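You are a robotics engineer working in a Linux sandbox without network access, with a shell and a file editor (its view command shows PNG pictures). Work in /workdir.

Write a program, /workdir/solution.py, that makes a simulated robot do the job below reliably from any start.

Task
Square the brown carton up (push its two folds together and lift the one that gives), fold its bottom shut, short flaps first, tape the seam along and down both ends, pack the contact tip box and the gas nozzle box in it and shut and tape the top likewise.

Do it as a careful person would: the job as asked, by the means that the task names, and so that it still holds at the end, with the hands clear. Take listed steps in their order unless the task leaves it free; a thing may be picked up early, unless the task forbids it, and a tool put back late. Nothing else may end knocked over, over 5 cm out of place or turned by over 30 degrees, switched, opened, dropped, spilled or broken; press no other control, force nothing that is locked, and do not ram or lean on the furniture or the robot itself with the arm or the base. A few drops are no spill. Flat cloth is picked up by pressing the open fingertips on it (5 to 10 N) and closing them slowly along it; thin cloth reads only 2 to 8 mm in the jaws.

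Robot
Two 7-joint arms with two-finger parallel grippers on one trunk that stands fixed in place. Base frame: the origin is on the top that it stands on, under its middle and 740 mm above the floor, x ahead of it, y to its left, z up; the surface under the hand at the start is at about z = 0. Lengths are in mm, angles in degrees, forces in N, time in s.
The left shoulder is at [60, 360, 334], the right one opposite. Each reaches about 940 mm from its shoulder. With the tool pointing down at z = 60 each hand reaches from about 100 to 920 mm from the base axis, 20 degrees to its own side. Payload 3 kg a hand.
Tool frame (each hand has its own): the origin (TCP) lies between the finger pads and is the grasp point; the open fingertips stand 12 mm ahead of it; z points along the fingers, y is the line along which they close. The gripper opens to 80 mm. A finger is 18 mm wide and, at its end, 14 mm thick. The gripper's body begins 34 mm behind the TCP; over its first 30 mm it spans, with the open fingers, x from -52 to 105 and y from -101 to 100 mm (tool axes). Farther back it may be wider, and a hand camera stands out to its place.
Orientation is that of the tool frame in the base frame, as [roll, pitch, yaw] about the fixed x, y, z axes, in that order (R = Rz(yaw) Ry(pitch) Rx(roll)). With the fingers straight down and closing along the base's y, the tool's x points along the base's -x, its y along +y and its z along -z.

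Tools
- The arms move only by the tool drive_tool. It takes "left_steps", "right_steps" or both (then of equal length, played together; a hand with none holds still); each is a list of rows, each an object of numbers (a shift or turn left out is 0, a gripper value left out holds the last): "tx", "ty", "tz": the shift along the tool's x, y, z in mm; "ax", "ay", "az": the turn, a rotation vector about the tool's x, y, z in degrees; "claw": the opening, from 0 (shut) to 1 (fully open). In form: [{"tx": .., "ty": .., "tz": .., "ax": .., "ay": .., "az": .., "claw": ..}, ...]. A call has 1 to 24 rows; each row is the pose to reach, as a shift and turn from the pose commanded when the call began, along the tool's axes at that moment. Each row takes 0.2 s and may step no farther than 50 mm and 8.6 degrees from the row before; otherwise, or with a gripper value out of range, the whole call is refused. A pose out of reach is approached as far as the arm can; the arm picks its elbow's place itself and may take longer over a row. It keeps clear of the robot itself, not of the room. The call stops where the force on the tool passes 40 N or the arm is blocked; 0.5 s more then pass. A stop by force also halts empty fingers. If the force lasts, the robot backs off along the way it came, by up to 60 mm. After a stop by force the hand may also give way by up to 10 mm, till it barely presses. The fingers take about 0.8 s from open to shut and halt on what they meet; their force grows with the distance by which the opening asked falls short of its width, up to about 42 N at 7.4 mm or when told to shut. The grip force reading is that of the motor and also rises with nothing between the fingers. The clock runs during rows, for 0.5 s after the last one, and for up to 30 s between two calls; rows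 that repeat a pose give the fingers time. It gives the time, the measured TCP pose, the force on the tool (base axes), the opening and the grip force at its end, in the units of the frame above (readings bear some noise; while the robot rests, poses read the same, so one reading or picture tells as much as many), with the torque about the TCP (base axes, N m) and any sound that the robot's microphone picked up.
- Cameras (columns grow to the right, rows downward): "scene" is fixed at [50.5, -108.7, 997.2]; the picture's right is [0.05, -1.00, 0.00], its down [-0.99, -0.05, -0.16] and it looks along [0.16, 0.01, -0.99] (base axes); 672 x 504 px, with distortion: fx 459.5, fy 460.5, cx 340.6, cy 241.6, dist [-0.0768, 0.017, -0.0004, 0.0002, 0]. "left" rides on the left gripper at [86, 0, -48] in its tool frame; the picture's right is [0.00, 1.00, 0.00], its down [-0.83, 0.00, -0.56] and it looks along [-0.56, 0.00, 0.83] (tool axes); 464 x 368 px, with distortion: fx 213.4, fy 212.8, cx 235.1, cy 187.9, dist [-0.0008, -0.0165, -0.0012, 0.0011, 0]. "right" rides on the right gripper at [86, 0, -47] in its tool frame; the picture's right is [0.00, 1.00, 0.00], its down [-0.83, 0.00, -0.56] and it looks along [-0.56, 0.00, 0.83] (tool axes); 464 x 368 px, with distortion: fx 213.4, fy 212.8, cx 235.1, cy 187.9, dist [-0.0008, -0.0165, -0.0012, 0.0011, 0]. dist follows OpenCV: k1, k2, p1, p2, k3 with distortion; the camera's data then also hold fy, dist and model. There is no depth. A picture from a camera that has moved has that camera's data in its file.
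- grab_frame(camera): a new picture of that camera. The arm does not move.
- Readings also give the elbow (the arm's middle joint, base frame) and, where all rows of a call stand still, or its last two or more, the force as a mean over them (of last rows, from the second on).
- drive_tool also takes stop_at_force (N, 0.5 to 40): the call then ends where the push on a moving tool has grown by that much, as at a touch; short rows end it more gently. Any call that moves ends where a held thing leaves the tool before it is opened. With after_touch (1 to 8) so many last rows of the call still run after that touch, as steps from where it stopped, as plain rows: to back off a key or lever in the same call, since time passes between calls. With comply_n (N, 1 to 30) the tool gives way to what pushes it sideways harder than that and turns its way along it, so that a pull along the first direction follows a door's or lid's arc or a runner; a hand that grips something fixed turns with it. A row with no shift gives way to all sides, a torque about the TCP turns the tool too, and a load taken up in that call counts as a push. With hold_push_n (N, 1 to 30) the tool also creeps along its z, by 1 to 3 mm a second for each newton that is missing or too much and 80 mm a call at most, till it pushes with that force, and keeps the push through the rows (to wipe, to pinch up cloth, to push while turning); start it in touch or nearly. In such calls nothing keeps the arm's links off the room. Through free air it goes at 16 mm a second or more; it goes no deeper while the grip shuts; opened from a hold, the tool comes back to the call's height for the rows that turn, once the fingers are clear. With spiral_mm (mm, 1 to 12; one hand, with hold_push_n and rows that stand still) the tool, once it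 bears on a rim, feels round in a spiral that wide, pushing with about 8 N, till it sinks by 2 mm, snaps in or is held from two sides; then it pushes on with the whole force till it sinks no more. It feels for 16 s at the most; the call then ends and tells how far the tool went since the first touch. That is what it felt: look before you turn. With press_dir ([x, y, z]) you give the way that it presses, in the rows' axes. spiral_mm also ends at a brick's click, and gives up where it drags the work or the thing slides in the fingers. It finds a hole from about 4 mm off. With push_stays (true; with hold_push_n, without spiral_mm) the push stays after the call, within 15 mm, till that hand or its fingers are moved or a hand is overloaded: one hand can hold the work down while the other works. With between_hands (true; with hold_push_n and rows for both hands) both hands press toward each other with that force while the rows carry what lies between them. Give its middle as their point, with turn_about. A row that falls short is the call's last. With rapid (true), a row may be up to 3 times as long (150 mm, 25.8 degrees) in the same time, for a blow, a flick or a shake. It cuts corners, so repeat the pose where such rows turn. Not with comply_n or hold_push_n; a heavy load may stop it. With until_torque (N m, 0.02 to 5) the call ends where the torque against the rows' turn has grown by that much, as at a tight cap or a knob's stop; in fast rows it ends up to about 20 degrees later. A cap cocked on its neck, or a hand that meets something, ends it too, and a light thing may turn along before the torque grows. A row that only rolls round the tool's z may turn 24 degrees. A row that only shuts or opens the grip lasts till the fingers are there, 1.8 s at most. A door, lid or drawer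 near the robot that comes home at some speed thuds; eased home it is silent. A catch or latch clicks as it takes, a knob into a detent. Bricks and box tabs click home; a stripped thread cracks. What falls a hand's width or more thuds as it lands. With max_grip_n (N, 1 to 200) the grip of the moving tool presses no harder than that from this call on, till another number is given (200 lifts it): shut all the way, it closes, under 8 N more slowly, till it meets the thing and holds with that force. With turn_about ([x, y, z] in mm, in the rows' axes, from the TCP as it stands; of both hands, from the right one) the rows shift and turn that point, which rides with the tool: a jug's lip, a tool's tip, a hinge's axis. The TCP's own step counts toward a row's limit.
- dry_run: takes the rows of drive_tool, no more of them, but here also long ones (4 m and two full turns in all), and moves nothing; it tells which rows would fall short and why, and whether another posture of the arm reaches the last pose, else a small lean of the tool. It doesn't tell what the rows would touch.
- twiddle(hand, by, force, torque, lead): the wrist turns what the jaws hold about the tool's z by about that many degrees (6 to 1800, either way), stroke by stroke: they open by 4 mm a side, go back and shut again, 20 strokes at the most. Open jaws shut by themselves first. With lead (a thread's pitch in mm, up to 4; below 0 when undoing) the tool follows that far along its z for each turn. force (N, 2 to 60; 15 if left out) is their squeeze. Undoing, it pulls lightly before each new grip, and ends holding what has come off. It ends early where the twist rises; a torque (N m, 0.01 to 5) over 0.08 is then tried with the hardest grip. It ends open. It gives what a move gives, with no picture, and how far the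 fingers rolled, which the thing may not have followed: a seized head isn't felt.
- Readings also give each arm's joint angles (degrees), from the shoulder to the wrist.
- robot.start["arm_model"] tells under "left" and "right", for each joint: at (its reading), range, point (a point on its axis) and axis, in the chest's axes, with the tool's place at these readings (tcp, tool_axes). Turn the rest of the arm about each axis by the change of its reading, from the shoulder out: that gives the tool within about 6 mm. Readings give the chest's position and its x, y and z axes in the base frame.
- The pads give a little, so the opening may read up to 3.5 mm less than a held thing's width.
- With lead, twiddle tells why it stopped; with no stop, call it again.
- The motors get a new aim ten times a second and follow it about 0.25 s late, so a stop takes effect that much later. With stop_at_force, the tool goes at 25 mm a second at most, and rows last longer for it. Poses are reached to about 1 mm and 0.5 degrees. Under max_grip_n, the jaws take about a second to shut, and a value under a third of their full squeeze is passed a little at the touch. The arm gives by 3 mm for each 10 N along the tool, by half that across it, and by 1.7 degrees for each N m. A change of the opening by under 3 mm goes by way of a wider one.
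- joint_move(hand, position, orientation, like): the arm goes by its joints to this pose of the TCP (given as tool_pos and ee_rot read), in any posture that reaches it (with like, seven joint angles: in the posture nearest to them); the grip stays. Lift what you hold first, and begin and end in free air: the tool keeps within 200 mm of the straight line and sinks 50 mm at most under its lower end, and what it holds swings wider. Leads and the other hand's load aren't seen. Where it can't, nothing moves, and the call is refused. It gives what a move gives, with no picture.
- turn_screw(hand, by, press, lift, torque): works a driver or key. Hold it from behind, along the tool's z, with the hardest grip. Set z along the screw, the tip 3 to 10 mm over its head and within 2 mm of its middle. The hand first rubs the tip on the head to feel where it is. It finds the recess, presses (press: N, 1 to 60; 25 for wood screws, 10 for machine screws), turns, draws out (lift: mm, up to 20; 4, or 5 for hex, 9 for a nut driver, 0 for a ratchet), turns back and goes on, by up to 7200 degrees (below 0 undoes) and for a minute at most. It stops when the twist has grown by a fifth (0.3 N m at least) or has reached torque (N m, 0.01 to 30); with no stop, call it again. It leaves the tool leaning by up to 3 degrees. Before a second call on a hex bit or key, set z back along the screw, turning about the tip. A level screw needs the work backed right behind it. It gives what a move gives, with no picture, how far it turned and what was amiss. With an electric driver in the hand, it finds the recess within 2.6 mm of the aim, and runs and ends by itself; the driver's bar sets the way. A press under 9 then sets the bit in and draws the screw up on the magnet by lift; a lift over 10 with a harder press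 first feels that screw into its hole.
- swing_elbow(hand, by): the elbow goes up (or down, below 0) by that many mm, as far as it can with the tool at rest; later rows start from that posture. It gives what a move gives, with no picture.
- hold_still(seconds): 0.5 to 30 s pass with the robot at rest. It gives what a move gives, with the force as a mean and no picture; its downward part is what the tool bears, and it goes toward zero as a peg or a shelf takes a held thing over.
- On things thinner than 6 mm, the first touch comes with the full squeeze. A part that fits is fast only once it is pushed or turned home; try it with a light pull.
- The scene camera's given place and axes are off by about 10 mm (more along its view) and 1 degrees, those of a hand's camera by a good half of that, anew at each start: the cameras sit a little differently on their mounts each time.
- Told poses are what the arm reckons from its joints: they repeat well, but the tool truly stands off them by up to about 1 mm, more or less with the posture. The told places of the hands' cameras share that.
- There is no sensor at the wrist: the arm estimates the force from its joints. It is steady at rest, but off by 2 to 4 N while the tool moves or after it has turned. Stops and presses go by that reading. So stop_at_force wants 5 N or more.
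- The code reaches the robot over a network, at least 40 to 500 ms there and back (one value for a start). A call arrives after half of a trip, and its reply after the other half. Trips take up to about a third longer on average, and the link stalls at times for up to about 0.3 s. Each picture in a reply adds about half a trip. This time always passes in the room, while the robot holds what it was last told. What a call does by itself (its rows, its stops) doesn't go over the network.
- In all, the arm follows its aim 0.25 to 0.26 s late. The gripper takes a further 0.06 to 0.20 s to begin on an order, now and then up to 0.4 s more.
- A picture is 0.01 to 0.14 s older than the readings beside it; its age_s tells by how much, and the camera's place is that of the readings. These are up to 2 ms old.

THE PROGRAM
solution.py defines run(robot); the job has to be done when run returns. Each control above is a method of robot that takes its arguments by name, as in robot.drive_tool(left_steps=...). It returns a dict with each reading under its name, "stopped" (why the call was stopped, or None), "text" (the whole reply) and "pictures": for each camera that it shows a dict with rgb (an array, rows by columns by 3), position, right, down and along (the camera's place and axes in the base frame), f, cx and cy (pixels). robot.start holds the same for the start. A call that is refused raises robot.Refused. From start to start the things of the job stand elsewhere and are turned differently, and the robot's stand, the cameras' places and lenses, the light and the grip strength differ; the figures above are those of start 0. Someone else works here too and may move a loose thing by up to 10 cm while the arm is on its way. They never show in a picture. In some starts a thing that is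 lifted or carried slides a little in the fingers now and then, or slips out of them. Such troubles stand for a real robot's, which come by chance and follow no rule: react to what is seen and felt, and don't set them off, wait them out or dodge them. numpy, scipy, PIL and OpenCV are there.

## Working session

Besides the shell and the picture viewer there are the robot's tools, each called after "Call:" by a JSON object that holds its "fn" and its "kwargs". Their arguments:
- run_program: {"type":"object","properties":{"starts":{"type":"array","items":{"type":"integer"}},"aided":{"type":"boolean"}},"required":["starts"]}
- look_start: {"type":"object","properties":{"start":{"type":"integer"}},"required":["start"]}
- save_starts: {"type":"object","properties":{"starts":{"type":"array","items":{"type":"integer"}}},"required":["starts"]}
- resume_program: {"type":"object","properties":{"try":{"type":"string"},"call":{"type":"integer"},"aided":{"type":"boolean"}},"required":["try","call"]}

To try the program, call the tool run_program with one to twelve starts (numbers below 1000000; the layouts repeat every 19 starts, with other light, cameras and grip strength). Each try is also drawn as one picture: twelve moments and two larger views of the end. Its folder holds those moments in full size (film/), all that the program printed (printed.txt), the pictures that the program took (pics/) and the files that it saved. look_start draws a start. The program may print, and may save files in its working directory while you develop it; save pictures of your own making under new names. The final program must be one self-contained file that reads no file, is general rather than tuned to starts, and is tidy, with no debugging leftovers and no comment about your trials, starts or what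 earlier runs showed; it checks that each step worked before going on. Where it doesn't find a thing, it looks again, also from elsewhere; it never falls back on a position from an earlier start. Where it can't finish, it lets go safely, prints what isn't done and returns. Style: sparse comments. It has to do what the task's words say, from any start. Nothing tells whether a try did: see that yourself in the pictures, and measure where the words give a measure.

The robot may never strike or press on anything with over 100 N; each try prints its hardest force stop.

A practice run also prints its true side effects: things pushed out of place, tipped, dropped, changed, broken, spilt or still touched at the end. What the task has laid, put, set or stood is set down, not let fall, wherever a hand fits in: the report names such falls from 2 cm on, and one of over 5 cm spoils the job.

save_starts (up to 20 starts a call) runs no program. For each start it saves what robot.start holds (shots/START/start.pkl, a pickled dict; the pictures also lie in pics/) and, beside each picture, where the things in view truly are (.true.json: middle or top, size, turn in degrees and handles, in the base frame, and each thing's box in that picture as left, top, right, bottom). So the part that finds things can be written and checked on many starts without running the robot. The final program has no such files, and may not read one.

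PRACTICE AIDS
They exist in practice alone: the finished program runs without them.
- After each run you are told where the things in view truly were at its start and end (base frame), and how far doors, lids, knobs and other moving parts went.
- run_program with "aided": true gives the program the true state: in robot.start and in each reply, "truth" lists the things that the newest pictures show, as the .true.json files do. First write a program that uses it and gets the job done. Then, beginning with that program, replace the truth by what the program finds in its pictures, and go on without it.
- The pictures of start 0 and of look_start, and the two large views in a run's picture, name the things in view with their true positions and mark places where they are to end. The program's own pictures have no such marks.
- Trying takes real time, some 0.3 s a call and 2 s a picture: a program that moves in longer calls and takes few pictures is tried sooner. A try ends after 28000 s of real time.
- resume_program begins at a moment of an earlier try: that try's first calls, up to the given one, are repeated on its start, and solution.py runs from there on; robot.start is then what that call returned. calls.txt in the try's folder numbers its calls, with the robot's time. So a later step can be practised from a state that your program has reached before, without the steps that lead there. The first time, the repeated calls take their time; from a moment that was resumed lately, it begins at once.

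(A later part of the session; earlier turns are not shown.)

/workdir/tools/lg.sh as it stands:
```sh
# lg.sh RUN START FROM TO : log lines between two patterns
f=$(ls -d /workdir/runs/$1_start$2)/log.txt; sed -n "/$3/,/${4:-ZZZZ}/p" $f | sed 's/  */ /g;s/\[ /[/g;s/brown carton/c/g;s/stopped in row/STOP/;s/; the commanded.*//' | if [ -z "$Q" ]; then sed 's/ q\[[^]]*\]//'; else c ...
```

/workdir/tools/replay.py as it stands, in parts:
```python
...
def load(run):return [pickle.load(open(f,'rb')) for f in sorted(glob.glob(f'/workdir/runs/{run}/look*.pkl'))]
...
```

```bash
cd /workdir; W=130 bash tools/lg.sh 047 58 "hold#31" "TAPE" | sed -n 1,48p | cut -d' ' -f1- | grep -v "^ > "; python3 - <<'E'
import pickle,glob,numpy as np,cv2
ims=[]
for run,ks in (('047_start58',(31,33,34)),('047_start55',(22,24,25))):
  for k in ks:
    d=pickle.load(open(f'/workdir/runs/{run}/look{k:03d}.pkl','rb'));ims.append(np.asarray(d['pics']['left']['rgb'],'u1'))
cv2.imwrite('v/a.png',np.vstack([np.hstack(ims[:3]),np.hstack(ims[3:])])[...,::-1])
E
```

```text
 hold#31 0.80 [-0.9 -0. -2.1] 3 true [0.6 0. -2.3] 3
 see#32 brown c bottom up s 0.78 0.88 [269.1 131.9] 91.2 err [-1. 5.9] 0.3 [90. 90. 90. 90.] skew 1
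587 r p[272 76 231] lag[0.1 0.3 0.1] 0.2d F[-1 -5 4] w80 
588 r p[272 75 199] lag[0. 0.2 0.3] 0.2d F[0 -4 4] w80 
590 r p[272 75 185] lag[-0.3 0.2 0.5] 0.2d F[-3 -4 4] w56 
592 r p[271 75 179] lag[-0.8 0. 6.3] 0.6d F[0 -8 32] w40 
593 l p[268 344 286] lag[-0.3 0.3 0.1] 0.1d F[5 0 2] w22 
595 l p[269 325 286] lag[0.1 0.9 0. ] 1.5d F[2 3 4] w22 
 trim [-0.7 0. 0. ]
596 l p[269 325 286] lag[-0. 1.6 0. ] 1.5d F[2 3 4] w22 
 trim [-0.8 0. 0. ]
597 l p[269 325 286] lag[-0. 1.7 0. ] 1.4d F[2 2 4] w22 
598 l p[269 322 286] lag[-0. 0.6 0.3] 1.6d F[2 4 4] w22 
599 l p[270 321 286] lag[0.4 1.4 0.2] 1.6d F[2 3 4] w22 
602 l p[269 322 328] lag[0.3 1.5 -0.5] 1.4d F[2 4 2] w22 heard:rip, rip
611 l p[270 231 363] lag[-0.1 0.4 -0.3] 0.2d F[3 0 2] w22 
613 l p[271 216 364] lag[0.1 1.6 2. ] 1.7d F[2 4 10] w22 
 trim [-0.8 0. -0.9]
615 l p[271 198 363] lag[-0.1 1.5 1.9] 2.0d F[1 3 9] w25 
619 r p[205 116 212] lag[0.2 0.1 0.4] 0.2d F[2 -6 3] w40 
620 r p[204 116 186] lag[-0.2 0.2 0.1] 0.1d F[1 -5 4] w80 
622 r p[205 117 177] lag[0.1 0.6 4.5] 1.1d F[2 -7 21] w80 
 hold#33 0.82 [4.7 -0. 0.7] -1 true [5. -0.1 1.4] -1
632 l p[275 -106 294] lag[-0.3 0.6 0.4] 0.2d F[2 3 2] w22 heard:rip, rip
 hold#34 0.83 [-0. -0. 0.] -0 true [1.5 2. 0.6] -0
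638 l p[276 -150 256] lag[-0.6 -0.2 1.6] 1.1d F[1 -1 5] w24 heard:rip, rip
 trim [4.2 0. -0.9]
640 l p[276 -145 250] lag[0. 0.3 1.3] 1.2d F[1 0 5] w25 heard:rip
 trim [9.2 0. -0.9]
642 l p[275 -140 222] lag[-1. 0. 1.5] 1.5d F[2 1 6] w28 heard:rip
644 l p[276 -167 222] lag[-0.7 0.7 0.9] 1.2d F[2 4 4] w28 
646 l p[275 -110 378] lag[-0.4 0.5 0.1] 0.2d F[2 1 0] w22 heard:rip
648 r p[192 116 257] lag[0.2 0.2 0.7] 0.2d F[1 -5 3] w80 
 hold#35 0.81 [6.7 -0. 1.4] -2 true [6.9 0.1 2.1] -1
 hold#36 0.87 [-0. -0. -0.] -0 true [0. -0.4 -0.4] 2
673 l p[240 556 48] lag[0.6 -0. -0.2] 0.3d F[1 1 -3] w22 
675 l p[240 556 30] lag[0.4 0.1 0.4] 1.1d F[0 0 -2] w22 
677 l p[240 556 29] lag[0.3 0.2 -0.6] 0.1d F[0 1 -2] w46 
679 l p[266 555 86] lag[0.1 -0. -0. ] 0.1d F[2 0 0] w46 
680 l p[266 555 86] lag[0. -0. -0.2] 0.1d F[2 0 0] w80 
684 r p[533 -401 400] lag[-0.3 -0. -0.3] 0.1d F[-2 -3 0] w80 
 see#37 brown c bottom up slr 0.79 0.95 [274.8 29.5] 92.7 err [0.6 0.5] 0.1 [90. 90. 90. 90.] skew 0 90
 TAPE bottom up [64 28]
```

View /workdir/v/a.png

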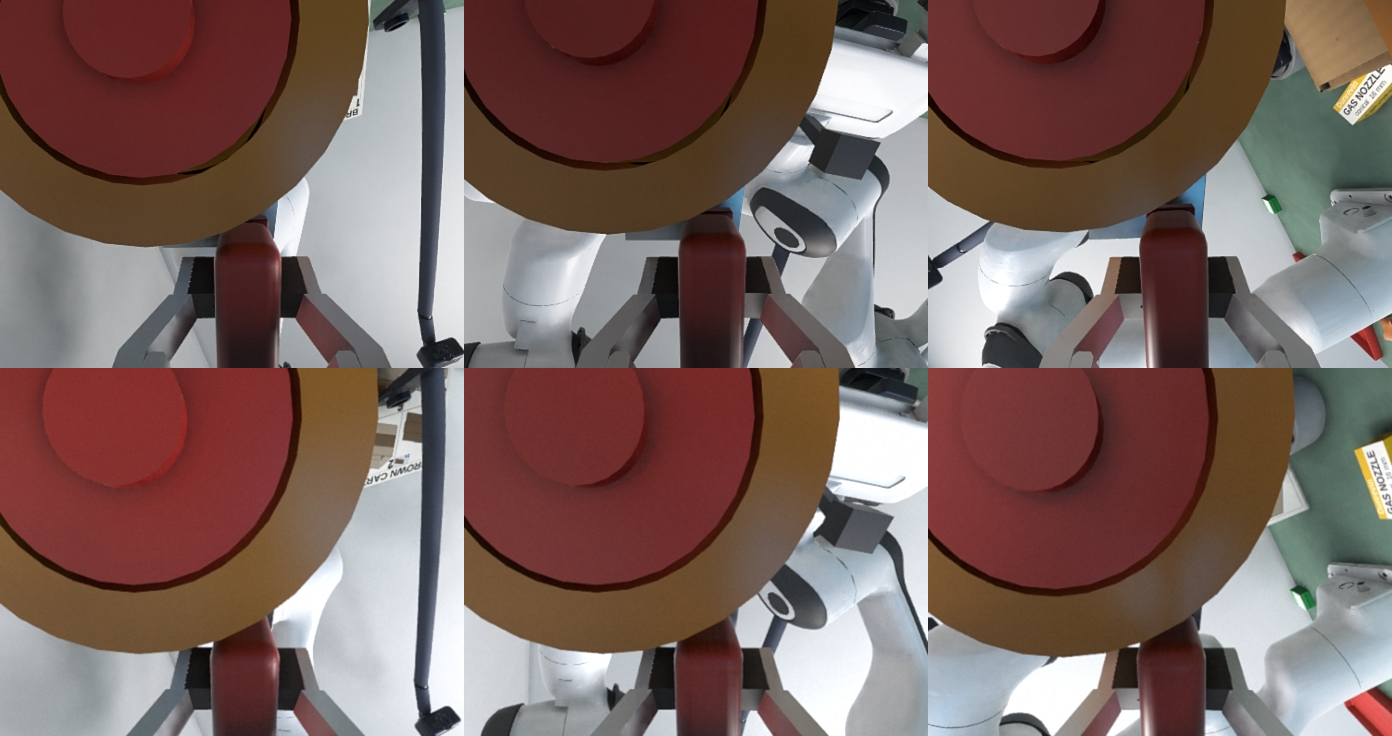

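```bash
cd /workdir; wc -l src/*.py; nproc
```

```text
  233 src/a_motion.py
  274 src/b_arms.py
  237 src/c_vision.py
  301 src/d_eyes.py
  564 src/e_job.py
 1609 total
2
```

```bash
cd /workdir; sed -n 1,420p src/e_job.py
```

```text
# ---------------------------------------------------------------- the job

TIP = (0, 0, 12)
UPRIGHT = np.array([[-1, 0, 0, 0], [0, 0, 1, 0], [0, 1, 0, 0], [0, 0, 0, 1.]])
GUN_BALLS = np.array([(38, 10, 29, 60), (95, -30, 29, 36), (140, -48, 29, 30), (-90, -18, 29, 22), (-135, -18, 29, 22)], float)
OPENING = {GUN: 55, BOXES[0]: 71, BOXES[1]: 61}
SKEWS = [rz(t) for t in (0, 12, -12)], [rx(r) @ rz(t) for r in (0, 10, -10) for t in (0, 12, -12, 24, -24)]


def arc(angle, bite=None):
    """A flap's free edge (inward, up) from its crease, pressed in a little while it stands steep."""
    r = 71 - (np.interp(angle, [0, 45, 70], [4.5, 1, 0]) if bite is None else bite)
    return r * sin(angle) - 2 * cos(angle) * (angle > 0), r * cos(angle) + 2 * sin(angle)


def gun_at(F, x, z, lean):
    """The tape gun with its roller's middle at (x, z) over the seam, set to be drawn toward -x."""
    return F @ tr(x, 0, z) @ rz(180) @ UPRIGHT @ rz(-lean) @ tr(-141, 50, -29)


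class Job(Eyes):
    def __init__(self, robot):
        super().__init__(robot)
        self.held, self.hold, self.home, self.packed = {}, {}, {}, set()
        self.sink, self.trim = 0, np.zeros(3)

    def rest(self, arm):
        if np.abs(self.joints(arm) - REST).max() > 15:
            self.enter({arm: REST})

    def back_off(self):
        """Lifts hands that are close to something, after a move that went wrong."""
        for arm in ARMS:
            T = self.pose(arm)
            if T[2, 3] < 330 and self.clearance(arm, self.joints(arm), other=False) < 12:
                self.aim[arm] = T
                self.drive(**{arm: [T @ tr(0, 0, -25), raised(T @ tr(0, 0, -25), 80)]}, step=15)

    def still(self, name, *cameras):
        """A check: looks at a thing again, and tells whether it is about where it was."""
        def check():
            before = self.at[name]
            seen = self.spot(name, *cameras)
            same = all(np.less(gap(before, self.at[name]), (12, 6)))
            if same and name == CARTON:
                self.note(name, before)
            return same and (seen or name == CARTON)
        return check

    def settle(self, arm, depth):
        """A check: sets `sink` so that the hand, now bearing on something, is held back by that depth."""
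        def check():
            self.sink += np.clip(depth - self.lag(arm)[2], -4, 4)
            return True
        return check

    # ---- carrying

    def pick_script(self, name, arm, hold, skew):
        """The jaws may come at the thing askew; it turns square to them as they shut."""
        T, self.target = self.at[name] @ about(hold, skew) @ hold, name

        def gripped():
            self.held[arm], self.hold[arm] = name, hold
            if self.holding(arm):
                self.home.setdefault(name, self.at[name])
                del self.things[name]
                self.set_load(arm)
                return True
        return [{arm: T @ tr(0, 0, -62), 'claw': OPENING[name]}, self.still(name, arm), {arm: T @ tr(0, 0, -32), 'step': 15},
                {arm: T, 'step': 5}, {arm: T, 'claw': 0, 'dwell': 4}, gripped,
                {arm: raised(T, 20), 'step': 7}, {arm: raised(T, 62), 'step': 20}]

    def set_load(self, arm):
        name = self.held[arm]
        length, width, height = SIZE[name]
        B = GUN_BALLS if name == GUN else np.array([(s * length / 4, 0, height / 2, 28) for s in (1, -1)])
        sagged = [about(self.hold[arm], ry(-droop)) @ self.hold[arm] for droop in (0, self.sag(arm))]
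        self.load[arm] = np.vstack([np.c_[carry(inv(hold), B[:, :3]), B[:, 3]] for hold in sagged])

    def sag(self, arm):
        """How far the held thing could still tip in the fingers before its tail meets the hand."""
        return 28 - np.degrees(np.arcsin(self.hold[arm][0, 2]))

    def holding(self, arm):
        return abs(self.width(arm) - (22 if self.held[arm] == GUN else SIZE[self.held[arm]][1])) < 7

    def release(self, arm, opening):
        self.grip(arm, opening, dwell=3)
        self.held.pop(arm, None)
        self.load[arm] = []

    def picks(self, name, arms, holds):
        arms = sorted(arms, key=lambda a: abs(np.linalg.norm((self.at[name][:3, 3] - shoulder(a))[:2]) - 480))
        return [(name, a, h, s) for h in holds for s in SKEWS[name == GUN] for a in arms]

    def take(self, name, arms, holds):
        """Picks a thing up with the best of these arms and holds."""
        for _ in range(5):
            for arm in ARMS:
                if np.linalg.norm(self.aim[arm][:3, 3] - self.at[name][:3, 3]) > 220 or arm not in arms:
                    self.rest(arm)
            done = self.perform(self.pick_script, self.picks(name, arms, holds), 7)
            if done and self.holding(done[1]):
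                return done[1]
            for arm in list(self.held):
                self.release(arm, OPENING[name])
            if not self.spot(name, *ARMS):
                self.back_off()
                self.search(name)
        raise Trouble(f'could not pick up the {name}')

    def put_script(self, arm, spot):
        name, T = self.held.get(arm), spot @ self.hold[arm]

        def let_go():
            self.release(arm, self.width(arm) + 24)
            self.note(name, spot)
            return True
        return [{arm: raised(T, 62)}, lambda: self.check_hold(arm), {arm: raised(T, 18), 'step': 20},
                {arm: raised(T, -1), 'step': 4, 'stop_at_force': 12}, let_go, {arm: T @ tr(0, 0, -62), 'step': 20}]

    def check_hold(self, arm, most=(99, 99)):
        """Whether the hand still has its thing, and that has slipped no more than so much; notes how it lies."""
        if not self.holding(arm):
            return False
        before, now = self.hold[arm], self.spot_hold(arm, self.held[arm], self.hold[arm])
        if now is not None:
            self.hold[arm] = now
            self.set_load(arm)
        return all(np.less(gap(before, self.hold[arm]), most))

    def put(self, arm, spots):
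        """Sets the held thing down on the best of these spots, or finds it again if it was lost on the way."""
        name = self.held[arm]
        for _ in range(3):
            if self.check_hold(arm) and self.perform(self.put_script, [(arm, s) for s in spots], 9) or arm not in self.held:
                return
            if not self.holding(arm):
                break
        self.release(arm, 80)
        self.back_off()
        self.search(name)

    def box_holds(self, name):
        return [rz(yaw) @ down([x, 0, SIZE[name][2] - 9], 0, tilt)
                for x, tilt in ((0, 0), (0, 15), (0, -12), (15, 30), (20, 45)) for yaw in (0, 180)]

    def gun_holds(self):
        return [down([x, -17.4, 30], yaw, tilt) for x, yaw, tilt in
                ((-45, 180, 25), (-45, 180, 18), (-45, 180, 10), (-45, 180, 3), (-50, 180, -5), (-52, 0, 5), (-62, 0, 15))]

    # ---- making room

    def in_way(self, name, pose):
        """Whether a thing there would stand where the carton is drawn along or worked on."""
        corners = carry(pose, outline(name))
        sweep = [mix(self.at[CARTON], self.opening_place(), s) for s in np.linspace(.1, 1, 6)]
        return to_box(corners, tr(290, 55), [140, 405, 50]).min() < 0 or to_box(corners, self.work, [104, 74, 50]).min() < 85 or \
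            min(to_box(corners, T, [170, 117, 50]).min() for T in sweep) < 10

    def spare_spots(self, name, arms, xs, ys, yaws):
        """Vacant places out of the way, the roomiest and handiest first."""
        points, found = self.obstacles(name), []
        for spot in (place(x, y, yaw) for x in xs for y in ys for yaw in yaws):
            room = to_box(points, spot, np.array(SIZE[name]) / 2).min()
            if room > 30 and self.on_bench(spot[:3, 3], 60) and not self.in_way(name, spot):
                awkward = min(abs(np.linalg.norm(spot[:2, 3] - shoulder(a)[:2]) - 500) for a in arms)
                found.append((max(awkward, 120) / 3 - min(room, 75), spot))
        return [spot @ rz(turn) for _, spot in sorted(found, key=lambda f: f[0])[:14] for turn in (0, 180)]

    def shift(self, name, arms, holds, spots):
        """Moves a thing to one of the spots, with an arm and a hold that suit both ends of the way."""
        for arm in ARMS:
            self.rest(arm)
        found = []
        for hold, arm in ((h, a) for h in holds for a in arms):
            worth = self.select(self.pick_script, self.picks(name, [arm], [hold]), 9)[1]
            if worth > -2:
                ways = [(T @ hold,) for T in spots]
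                worth = min(worth, self.select(lambda T: [{arm: raised(T, 62)}, {arm: [T, T @ tr(0, 0, -62)]}], ways, 9)[1])
            found.append((worth, arm, hold))
            if worth > 9:
                break
        found.sort(key=lambda f: -f[0])
        best, arm, _ = found[0]
        self.put(self.take(name, [arm], [h for w, a, h in found if a == arm and w > best - 4]), spots)

    def plan_work(self):
        """Picks the work place at which the left arm tapes the upright carton best."""
        strokes = ((160, -30, 108), (160, -30, 108), (108, -42, 108), (100, 12, 80), (-85, 10, 30), (-113, -42, 22), (-150, -41, 50))
        found = []
        for x in np.minimum((288, 276, 264), self.edge - 82):
            y = 120 + (x - 264) / 2
            F = place(x + 6, y - 6, 90) @ tr(0, 0, RIM['upright'])
            rows = rows_of({'left': [gun_at(F, *s) @ self.gun_holds()[0] for s in strokes]}, 30, 9)['left']
            found.append((min(8, max(self.options('left', rows, False)[0], default=-99)) + x / 12, x, y))
        self.work = place(*max(found)[1:], 90)

    def clear_bench(self):
        for name in sorted(BOXES, key=lambda n: -self.at[n][0, 3]):
            for _ in range(3):
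                if self.in_way(name, self.at[name]):
                    spots = self.spare_spots(name, ARMS, range(95, 601, 25), range(-480, 481, 40), (0, 90))
                    self.shift(name, ARMS, self.box_holds(name), spots)

    def pass_gun(self):
        """Brings a tape gun that lies on the right to where the left hand can take it."""
        for _ in range(3):
            if self.at[GUN][1, 3] > 0:
                return
            spots = self.spare_spots(GUN, ['right'], range(400, 601, 20), range(220, 441, 20), (90, 70, 110))
            self.shift(GUN, ['right'], self.gun_holds(), spots)
        raise Trouble('could not bring the tape gun over')

    def return_gun(self):
        home = self.home[GUN]
        for _ in range(4):
            self.spot(GUN, *CAMERAS)
            if all(np.less(gap(self.at[GUN], home), (41, 25))):
                return
            self.shift(GUN, ['left' if home[1, 3] > 0 else 'right'], self.gun_holds(), self.near(home))
        raise Trouble('could not put the tape gun back')

    @staticmethod
    def near(T):
        return [T] + [T @ place(r * cos(a), r * sin(a), turn) for r, turns in ((18, (0,)), (30, (0, 16, -16)))
                      for turn in turns for a in (90, -90, 45, -45, 0, 180)]

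    # ---- squaring

    def opening_place(self):
        side = np.sign(heading(self.at[CARTON]))
        return place(min(297, self.edge - 65), -25 * side, 99 * side)

    def drag_way(self, goal):
        """The way for the flat carton that keeps it farthest from everything else."""
        start, points = self.at[CARTON], self.obstacles(CARTON)
        room = lambda T: to_box(points, T, [170, 117, 500]).clip(None, 25)
        had = np.minimum(room(start), room(goal))
        best = (np.inf, None)
        for k in range(60):
            via = mix(start, goal, self.rng.uniform(.2, .8)) @ place(*self.rng.normal(0, [1.5 * k, 1.5 * k, k / 2]))
            way = [mix(a, b, s) for a, b in ((start, via), (via, goal)) for s in np.linspace(.2, 1, 5)]
            cost = max((had - room(T)).max() for T in way) + (gap(start, via)[0] + gap(via, goal)[0]) / 15
            if cost < best[0] and self.on_bench(via[:3, 3], 50):
                best = (cost, via)
        return [T for T in (best[1], goal) if T is not None]

    def drag_script(self, way, arm, x, y, yaw):
        at = lambda T, z: T @ tr(x, y, z - self.sink) @ ry(-2 * (x < -30)) @ down([0, 0, 0], yaw, 0, TIP)
        start, self.target = self.at[CARTON], CARTON
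        way = [mix(a, b, s) for a, b in zip([start] + way, way) for s in (.5, 1)]
        return [{arm: at(start, 150), 'claw': 80}, self.still(CARTON, arm, 'scene'), {arm: at(start, 28), 'step': 25},
                {arm: at(start, 11), 'step': 4}, self.settle(arm, 3), {arm: at(start, 11)}, self.settle(arm, 3),
                {arm: [at(T, 11) for T in way], 'step': 10, 'turn': 3}, {arm: at(way[-1], 130), 'step': 25}]

    def fetch_carton(self):
        for _ in range(5):
            goal = self.opening_place()
            miss = np.abs(self.at[CARTON][:2, 3] - goal[:2, 3])
            if miss[0] < 12 and miss[1] < 30 and gap(goal, self.at[CARTON])[1] < 6:
                return
            self.sink, way = 0, self.drag_way(goal)
            arms = sorted(ARMS, key=lambda a: SIDE[a] * self.at[CARTON][1, 3])
            self.rest(arms[1])
            variants = [(way, arms[0], x, y, yaw) for y in (0, 40, -40) for x in (30, 70, -80, 110, -110)
                        for yaw in (90, -90, 45, -45, 135, -135, 0, 180)]
            if self.perform(self.drag_script, variants):
                self.note(CARTON, goal)
            self.watch()
        raise Trouble('could not draw the flat carton to the middle')

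    def square_script(self, tube):
        """One hand stops a fold while the other presses the far fold toward it and carries it up and over."""
        flat, self.target = self.at[CARTON] @ tr(-70), CARTON
        lifter = 'left' if heading(flat) > 0 else 'right'
        stopper = OTHER[lifter]
        far = lambda C, x, z: C @ down([x, 0, z], 180, 8, (-9, 0, 12))
        near = lambda C, x, z, tilt=3: C @ down([x, 0, z + 18 * sin(tilt)], 0, -tilt, (-9, 0, 12))
        over = lambda a, dz=0: far(tube, 98.5 + 140 * cos(a), dz + 2 + 139 * sin(a))
        swing = []
        for a, squeeze, tilt, z in ((2, 19, 3, 2), (6, 19, 3, 2), (12, 16, 3, 2), (20, 12, 3, 2.5), (30, 9, 5, 3), (45, 7, 10, 3.5),
                                    (60, 5, 17, 3.5), (72, 4, 24, 4), (84, 3, 33, 7), (96, 2, 38, 11)):
            C = mix(flat, tube, min(1, 1 - cos(a)))
            swing.append({lifter: far(C, 98.5 + 140 * cos(a) + 2 * sin(a) - squeeze / 2, 2 + 139 * sin(a)),
                          stopper: near(C, squeeze / 2 - 100 - 3 * sin(a), z, tilt), 'step': 6, 'turn': 2})
        return [{lifter: far(flat, 258, 100), stopper: near(flat, -118, 100), 'claw': 60}, self.still(CARTON, *ARMS),
                {lifter: far(flat, 256, 22), stopper: near(flat, -116, 16), 'step': 25},
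                {lifter: far(flat, 255, 7), stopper: near(flat, -115, 2.5), 'step': 4},
                {lifter: far(flat, 238, 7), stopper: near(flat, -100, 2), 'step': 4}, *swing,
                {lifter: over(102, -2), stopper: near(tube, -118, 14, 38), 'step': 4},
                {stopper: [near(tube, -155, 25, 35), near(tube, -185, 90, 25)], 'step': 15},
                {lifter: [over(a) for a in (112, 122, 128)], 'step': 8},
                {lifter: over(138), 'step': 3, 'stop_at_force': 15},
                {lifter: [over(a, (135 - a) / 2) for a in (125, 110, 90)] + [over(85, 60)], 'step': 8}]

    def square(self):
        for _ in range(4):
            if self.stance != 'flat':
                return
            self.fetch_carton()
            flat, side = self.at[CARTON], np.sign(heading(self.at[CARTON]))
            done = self.perform(self.square_script, [(place(self.opening_place()[0, 3], y * side, 90 * side),) for y in (45, 25)])
            if done:
                self.bottom = -side
                self.watch(('lying', place(*done[0][:2, 3], 90)), ('flat', flat))
            else:
                self.back_off()
                self.watch()
        raise Trouble('could not square the carton')

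    # ---- turning over

    def roll_script(self, angle, grip, roll, lean):
        """Both hands take the carton by its ends and carry it to the work place, rolling it about its length."""
        shares, self.target = np.linspace(0, 1, 1 + int(abs(angle)) // 15), CARTON
        a = abs(angle) * shares
        if angle == 180:
            high = np.maximum(74 * sin(a) + np.maximum(116 * cos(a), -50 * cos(a)), np.interp(a, [0, 90, 130, 180], [0, 118, 100, 0]))
        else:
            high = 74 * cos(a) + 116 * sin(a)
        high[1:-1] += 12

        def hand(arm, i, out):
            s, turn = shares[i], angle * shares[i]
            T = tr(30 * sin(180 * s), 0, high[i]) @ mix(self.at[CARTON], self.work, s) @ rx(turn) @ tr(0, 0, grip) @ rx(roll)
            tilt = -15 * cos(roll + turn) - lean * sin(roll + turn)
            return T @ rz(90 - 90 * SIDE[arm]) @ tr(104 + out + 9 * abs(sin(tilt))) @ ry(tilt - 90) @ tr(0, 0, -12)
        hands = lambda rows, out, **more: dict({arm: [hand(arm, i, out) for i in rows] for arm in ARMS}, **more)
        return [dict({arm: hand(arm, 0, 35) for arm in ARMS}, claw=40), self.still(CARTON, 'scene'), hands([0], 6, step=20),
                hands([0], -3.5, step=3), hands(range(1, len(a) - 1), -3.5, step=15, turn=5),
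                hands([-1], -3.5, step=6, turn=3), hands([-1], 4, step=4), hands([-1], 35, step=20)]

    def slide_script(self, arm, x, yaw):
        """Presses on both long flaps and slides the carton back to the work place."""
        start, self.target = self.at[CARTON], CARTON
        at = lambda T, z: T @ down([x, 0, RIM[self.stance] + z], yaw, 0, TIP)
        via = tr(0, -min(60, 4 * gap(start, self.work)[1])) @ mix(start, self.work, .6)
        return [{arm: at(start, 100), 'claw': 80}, {arm: at(start, 55), 'step': 20}, {arm: at(start, 14), 'step': 8},
                {arm: at(start, -1), 'step': 4}, {arm: [at(via, -1), at(self.work, -1)], 'step': 8, 'turn': 2},
                {arm: [at(self.work, 40), at(self.work, 100)], 'step': 15}]

    def centre(self, off):
        """Brings the carton back to the work place if it is more than that far from it."""
        for _ in range(3):
            if any(np.greater(gap(self.at[CARTON], self.work), (off, off / 3))):
                self.rest('left')
                if self.perform(self.slide_script, [('right', x, yaw) for x in (0, -40, 40) for yaw in (0, 180)]):
                    self.note(CARTON, self.work)
                self.watch()

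    def turn_over(self, stance):
        angle = 90 * self.bottom if self.stance == 'lying' else 180
        grip, rolls = {-90: (40, (-30, -20)), 90: (35, (-135, -125)), 180: (-13, (-165, -180))}[angle]
        variants = [(angle, grip, roll, lean) for roll in rolls for lean in (15, 25)]
        for _ in range(4):
            if self.stance == stance:
                return
            if angle == 180:
                self.centre(15)
            if self.perform(self.roll_script, variants):
                self.watch((stance, self.work), (self.stance, self.at[CARTON]))
                if angle == 180 and self.tape_runs('bottom up').min() > 0:
                    self.suppose('bottom up', self.at[CARTON])
            else:
                self.watch()
        raise Trouble('could not turn the carton over')

    # ---- flaps

    def rim(self):
        self.target = CARTON
        return self.at[CARTON] @ tr(0, 0, RIM[self.stance])

    def short_script(self, end, arm, side):
        def at(*a):
            inward, up = arc(*a)
            return self.rim() @ down([end * (102 - inward), side * 33, up - 4], -90 * side, 0, TIP)
        return [{arm: at(0, -35), 'claw': 0}, self.still(CARTON, OTHER[arm], 'scene'), {arm: at(0, -3), 'step': 20}, {arm: at(0), 'step': 3},
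                {arm: [at(a) for a in (10, 20, 30, 45, 60, 75, 90, 104)], 'step': 7},
                {arm: [at(80, 0), at(55, -5), at(35, -55)], 'step': 15}]

    def long_pose(self, side, x, tilts, angle, bite=None, out=0):
        inward, up = arc(angle, bite)
        tilt = np.interp(angle, [0, 52, 90], tilts)
        return self.rim() @ down([x, side * (72 - inward + out), up + 3 * sin(tilt)], -90 * side, -tilt, TIP)

    def first_long_script(self, side, arm):
        """One hand keeps both short flaps down till the long flap that the other folds has caught them."""
        holder = OTHER[arm]
        hold = lambda z, x=0: self.rim() @ down([x * SIDE[holder], -side * 37, z], 90 * side, 0, TIP)
        at = lambda *a: self.long_pose(side, 55 * SIDE[arm], (22, 55, 25), *a)
        return [{holder: hold(105), arm: at(0, -40, 70), 'claw': {holder: 80, arm: 0}}, self.still(CARTON, 'scene'),
                {holder: hold(45), 'step': 20}, {holder: hold(-2), 'step': 6},
                {arm: [at(0, -20), at(0, -3)], 'step': 20}, {arm: at(0), 'step': 3},
                {arm: [at(a) for a in (10, 20, 30, 41, 52)], 'step': 5},
                {holder: [hold(105), hold(130, 190)], 'step': 25},
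                {arm: [at(a) for a in (62, 75, 90)], 'step': 7},
                {arm: [at(70, 0), at(45, -5), at(25, -50)], 'step': 15}]

    def second_long_script(self, side, arm, tilt):
        at = lambda *a: self.long_pose(side, 0, (tilt,) * 3, *a)
        return [{arm: at(0, -35), 'claw': 0}, self.still(CARTON, OTHER[arm], 'scene'), {arm: at(0, -3), 'step': 20}, {arm: at(0), 'step': 3},
                {arm: [at(a) for a in (10, 20, 30, 45, 60, 75, 90)], 'step': 7},
                {arm: [at(70, 0), at(45, -5), at(25, -50)], 'step': 15}]

    def fold(self):
        """Creases the flaps, each till it stays bent: the short ones, then the long ones."""
        tries = np.zeros(4)
        for _ in range(12):
            f = self.flaps
            if f.min() > 0:
                return
            k = f.argmin()
            if k < 2:
                done = self.perform(self.short_script, [(1 - 2 * k, a, s) for a in ('right', 'left') for s in (-1, 1)])
            elif f[2:].max() == 0:
                done = self.perform(self.first_long_script, [(s, a) for s in (-1, 1) for a in ARMS])
                k += bool(done) and done[0] < 0
```

```bash
cd /workdir; sed -n 420,570p src/e_job.py
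```

```text
                k += bool(done) and done[0] < 0
            else:
                done = self.perform(self.second_long_script, [(5 - 2 * k, a, t) for a in ('right', 'left') for t in (10, 25)])
            if done:
                f[k], tries[k] = 60 if k < 2 else 40, tries[k] + 1
            else:
                self.back_off()
            self.watch()
            if tries[k] < 3 and self.flap_angles()[k] < 15:
                f[k] = 0
        raise Trouble('could not fold the flaps')

    # ---- taping

    def feel(self, axis, sign, depth):
        """A check: shifts the roller's way so that it is held back by that depth where it bears now."""
        def check():
            roller = carry(inv(self.hold['left']), ROLLER)
            held = (carry(self.pose('left'), roller) - carry(self.aim['left'], roller)) @ self.rim()[:3, axis]
            self.trim[axis] += sign * np.clip(sign * held - depth, -5, 5)
            return self.holding('left')
        return check

    def listen(self):
        """A check: the roller is to press harder unless the tape has been heard to come off its roll."""
        self.sink += 1.5 * ('rip' not in self.heard)
        return True

    def tape_script(self, x, tilt):
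        """The left hand draws the gun up one end, along the seam and down the other; the right holds the carton."""
        F, wall = self.rim(), 108.5 - self.sink
        gun = lambda *a: gun_at(F @ tr(self.trim), *a) @ self.hold['left']
        seam = lambda x, z: F @ down([x, 0, z + 4.5], 0, -tilt, TIP)
        flap = lambda y, z: F @ down([x, y, z + 7], 90, 52, TIP)
        aside = lambda x, y, back, yaw, lean: F @ tr(x, y, 38) @ ry(-back) @ down([0, 0, 0], yaw, lean, TIP)
        check = lambda: self.check_hold('left', (25, 14))
        first, top, last = self.feel(0, 1, 6), self.feel(2, 1, 3), self.feel(0, -1, 3.6)
        press = {'left': gun(wall, -42, 108), 'step': 3}
        return [{'left': gun(160, -30, 108), 'right': seam(-45, 100)}, lambda: self.check_hold('left', (14, 8)),
                self.still(CARTON, 'scene'), {'right': seam(-45, 55), 'step': 20, 'claw': 80},
                {'right': seam(-45, 22), 'step': 8}, {'right': seam(-45, 8), 'step': 4, 'claw': 56},
                {'right': seam(-45, -4), 'step': 3, 'claw': 40}, {'left': gun(128, -42, 108), 'step': 12},
                press, first, press, first, press, self.listen, press, self.listen, press, {'left': gun(wall, 0, 108), 'step': 4},
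                {'left': [gun(104 + (wall - 104) * cos(a), 2 + 11 * sin(a), 108 - a * .31) for a in (0, 30, 60, 90)], 'step': 3, 'turn': 4},
                {'left': gun(88, 11.5, 80), 'step': 4}, top, {'left': gun(70, 11.5, 80), 'step': 6},
                {'right': [seam(-50, 12), aside(-75, 10, 35, 10, 5), aside(-85, 40, 25, 80, 25), flap(57, 35)], 'step': 20},
                {'right': flap(57, 10), 'step': 12, 'claw': 80}, {'right': flap(57, -4), 'step': 4}, check,
                {'left': [gun(30, 11, 70), gun(-85, 9.5, 30)], 'step': 8, 'turn': 3}, check,
                {'left': [gun(-104 - 8.5 * cos(a), 2 + 8.5 * sin(a), 22) for a in (90, 60, 30, 0)] + [gun(-112.5, -8, 22)], 'step': 3},
                last, {'left': gun(-112.5, -14, 22), 'step': 3}, last, {'left': gun(-112.5, -42, 22), 'step': 4},
                {'left': gun(-140, -41, 22), 'step': 6}, {'left': gun(-150, 50, 50), 'step': 20}, {'right': flap(70, 80), 'step': 20}]

    def lay_tape(self):
        """One pass of the gun, planned anew if the gun has sagged in the fingers or the carton has moved."""
        for _ in range(3):
            self.trim, self.sink, self.heard = np.zeros(3), 0, ''
            if self.check_hold('left') and self.perform(self.tape_script, [(x, tilt) for tilt in (27, 35) for x in (-10, 10)], 8):
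                self.flaps[:] = 90
                return
            if self.trim.any() or not self.holding('left'):
                break
        self.back_off()

    def tape(self):
        for _ in range(5):
            self.centre(12)
            self.take(GUN, ['left'], self.gun_holds()[:2])
            origin, home = self.at[GUN], self.home[GUN]
            if home[1, 3] > 0:
                origin = home if self.stance == 'upright' else tr(0, max(0, self.work[1, 3] + 370 - home[1, 3])) @ home
            self.lay_tape()
            self.rest('right')
            self.put('left', self.near(origin))
            self.watch()
            if self.tape_runs(self.stance).min() > 28:
                return
        raise Trouble('could not tape the seam')

    # ---- packing

    def pack_script(self, arm, x, yaw):
        T = self.rim() @ down([x, 0, 0], yaw)
        return [{arm: raised(T, 125)}, lambda: self.check_hold(arm), self.still(CARTON, 'scene'), {arm: raised(T, 45), 'step': 12},
                lambda: self.release(arm, self.width(arm) + 14) or True, {arm: raised(T, 125), 'step': 20}]

    def pack(self):
        for name, x in zip(BOXES * 4, (-40, 40) * 4):
            if name in self.packed:
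                continue
            arm = self.take(name, ARMS, self.box_holds(name))
            self.rest(OTHER[arm])
            for _ in range(3):
                if arm in self.held and self.holding(arm):
                    self.perform(self.pack_script, [(arm, x, yaw) for yaw in (90, -90)])
            if arm in self.held and self.holding(arm):
                raise Trouble(f'could not bring the {name} to the carton')
            self.release(arm, 80)
            if self.in_carton(name, self.look(arm, 'scene')) or not self.search(name, False) or gap(self.at[name], self.at[CARTON])[0] < 95:
                self.packed.add(name)
                self.things.pop(name, None)
        self.watch()
        if len(self.packed) < len(BOXES):
            raise Trouble('could not pack the boxes')

    # ---- the whole job

    def steps(self):
        return [('find the things', self.survey), ('choose the work place', self.plan_work),
                ('bring the tape gun over', self.pass_gun), ('make room', self.clear_bench), ('square the carton', self.square),
                ('stand it bottom up', lambda: self.turn_over('bottom up')), ('fold the bottom', self.fold), ('tape the bottom', self.tape),
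                ('stand it upright', lambda: self.turn_over('upright')), ('pack the boxes', self.pack),
                ('fold the top', self.fold), ('tape the top', self.tape), ('put the tape gun back', self.return_gun)]

    def withdraw(self):
        """Sets down what the hands hold, where it was taken from, and takes them clear."""
        self.back_off()
        for arm, name in list(self.held.items()):
            self.put(arm, self.near(self.at[name]))
        for arm in ARMS:
            self.rest(arm)

    def attempt(self, *actions):
        """What went wrong in these actions, or None."""
        try:
            for action in actions:
                action()
        except (Trouble, self.robot.Refused) as trouble:
            return trouble

    def do_all(self):
        steps = self.steps()
        for k, (_, step) in enumerate(steps):
            trouble = self.attempt(step) and self.attempt(self.withdraw, *[self.watch] * (CARTON in self.at), step)
            if trouble:
                print(f'Stopped: {trouble}. Not done: ' + ', '.join(name for name, _ in steps[k:]) + '.')
                if GUN in self.home and GUN not in self.held.values():
                    self.attempt(self.return_gun)
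                break
        else:
            print('The carton is squared, packed, and taped at the bottom and the top.')
        self.attempt(self.withdraw)


def run(robot):
    Job(robot).do_all()
```

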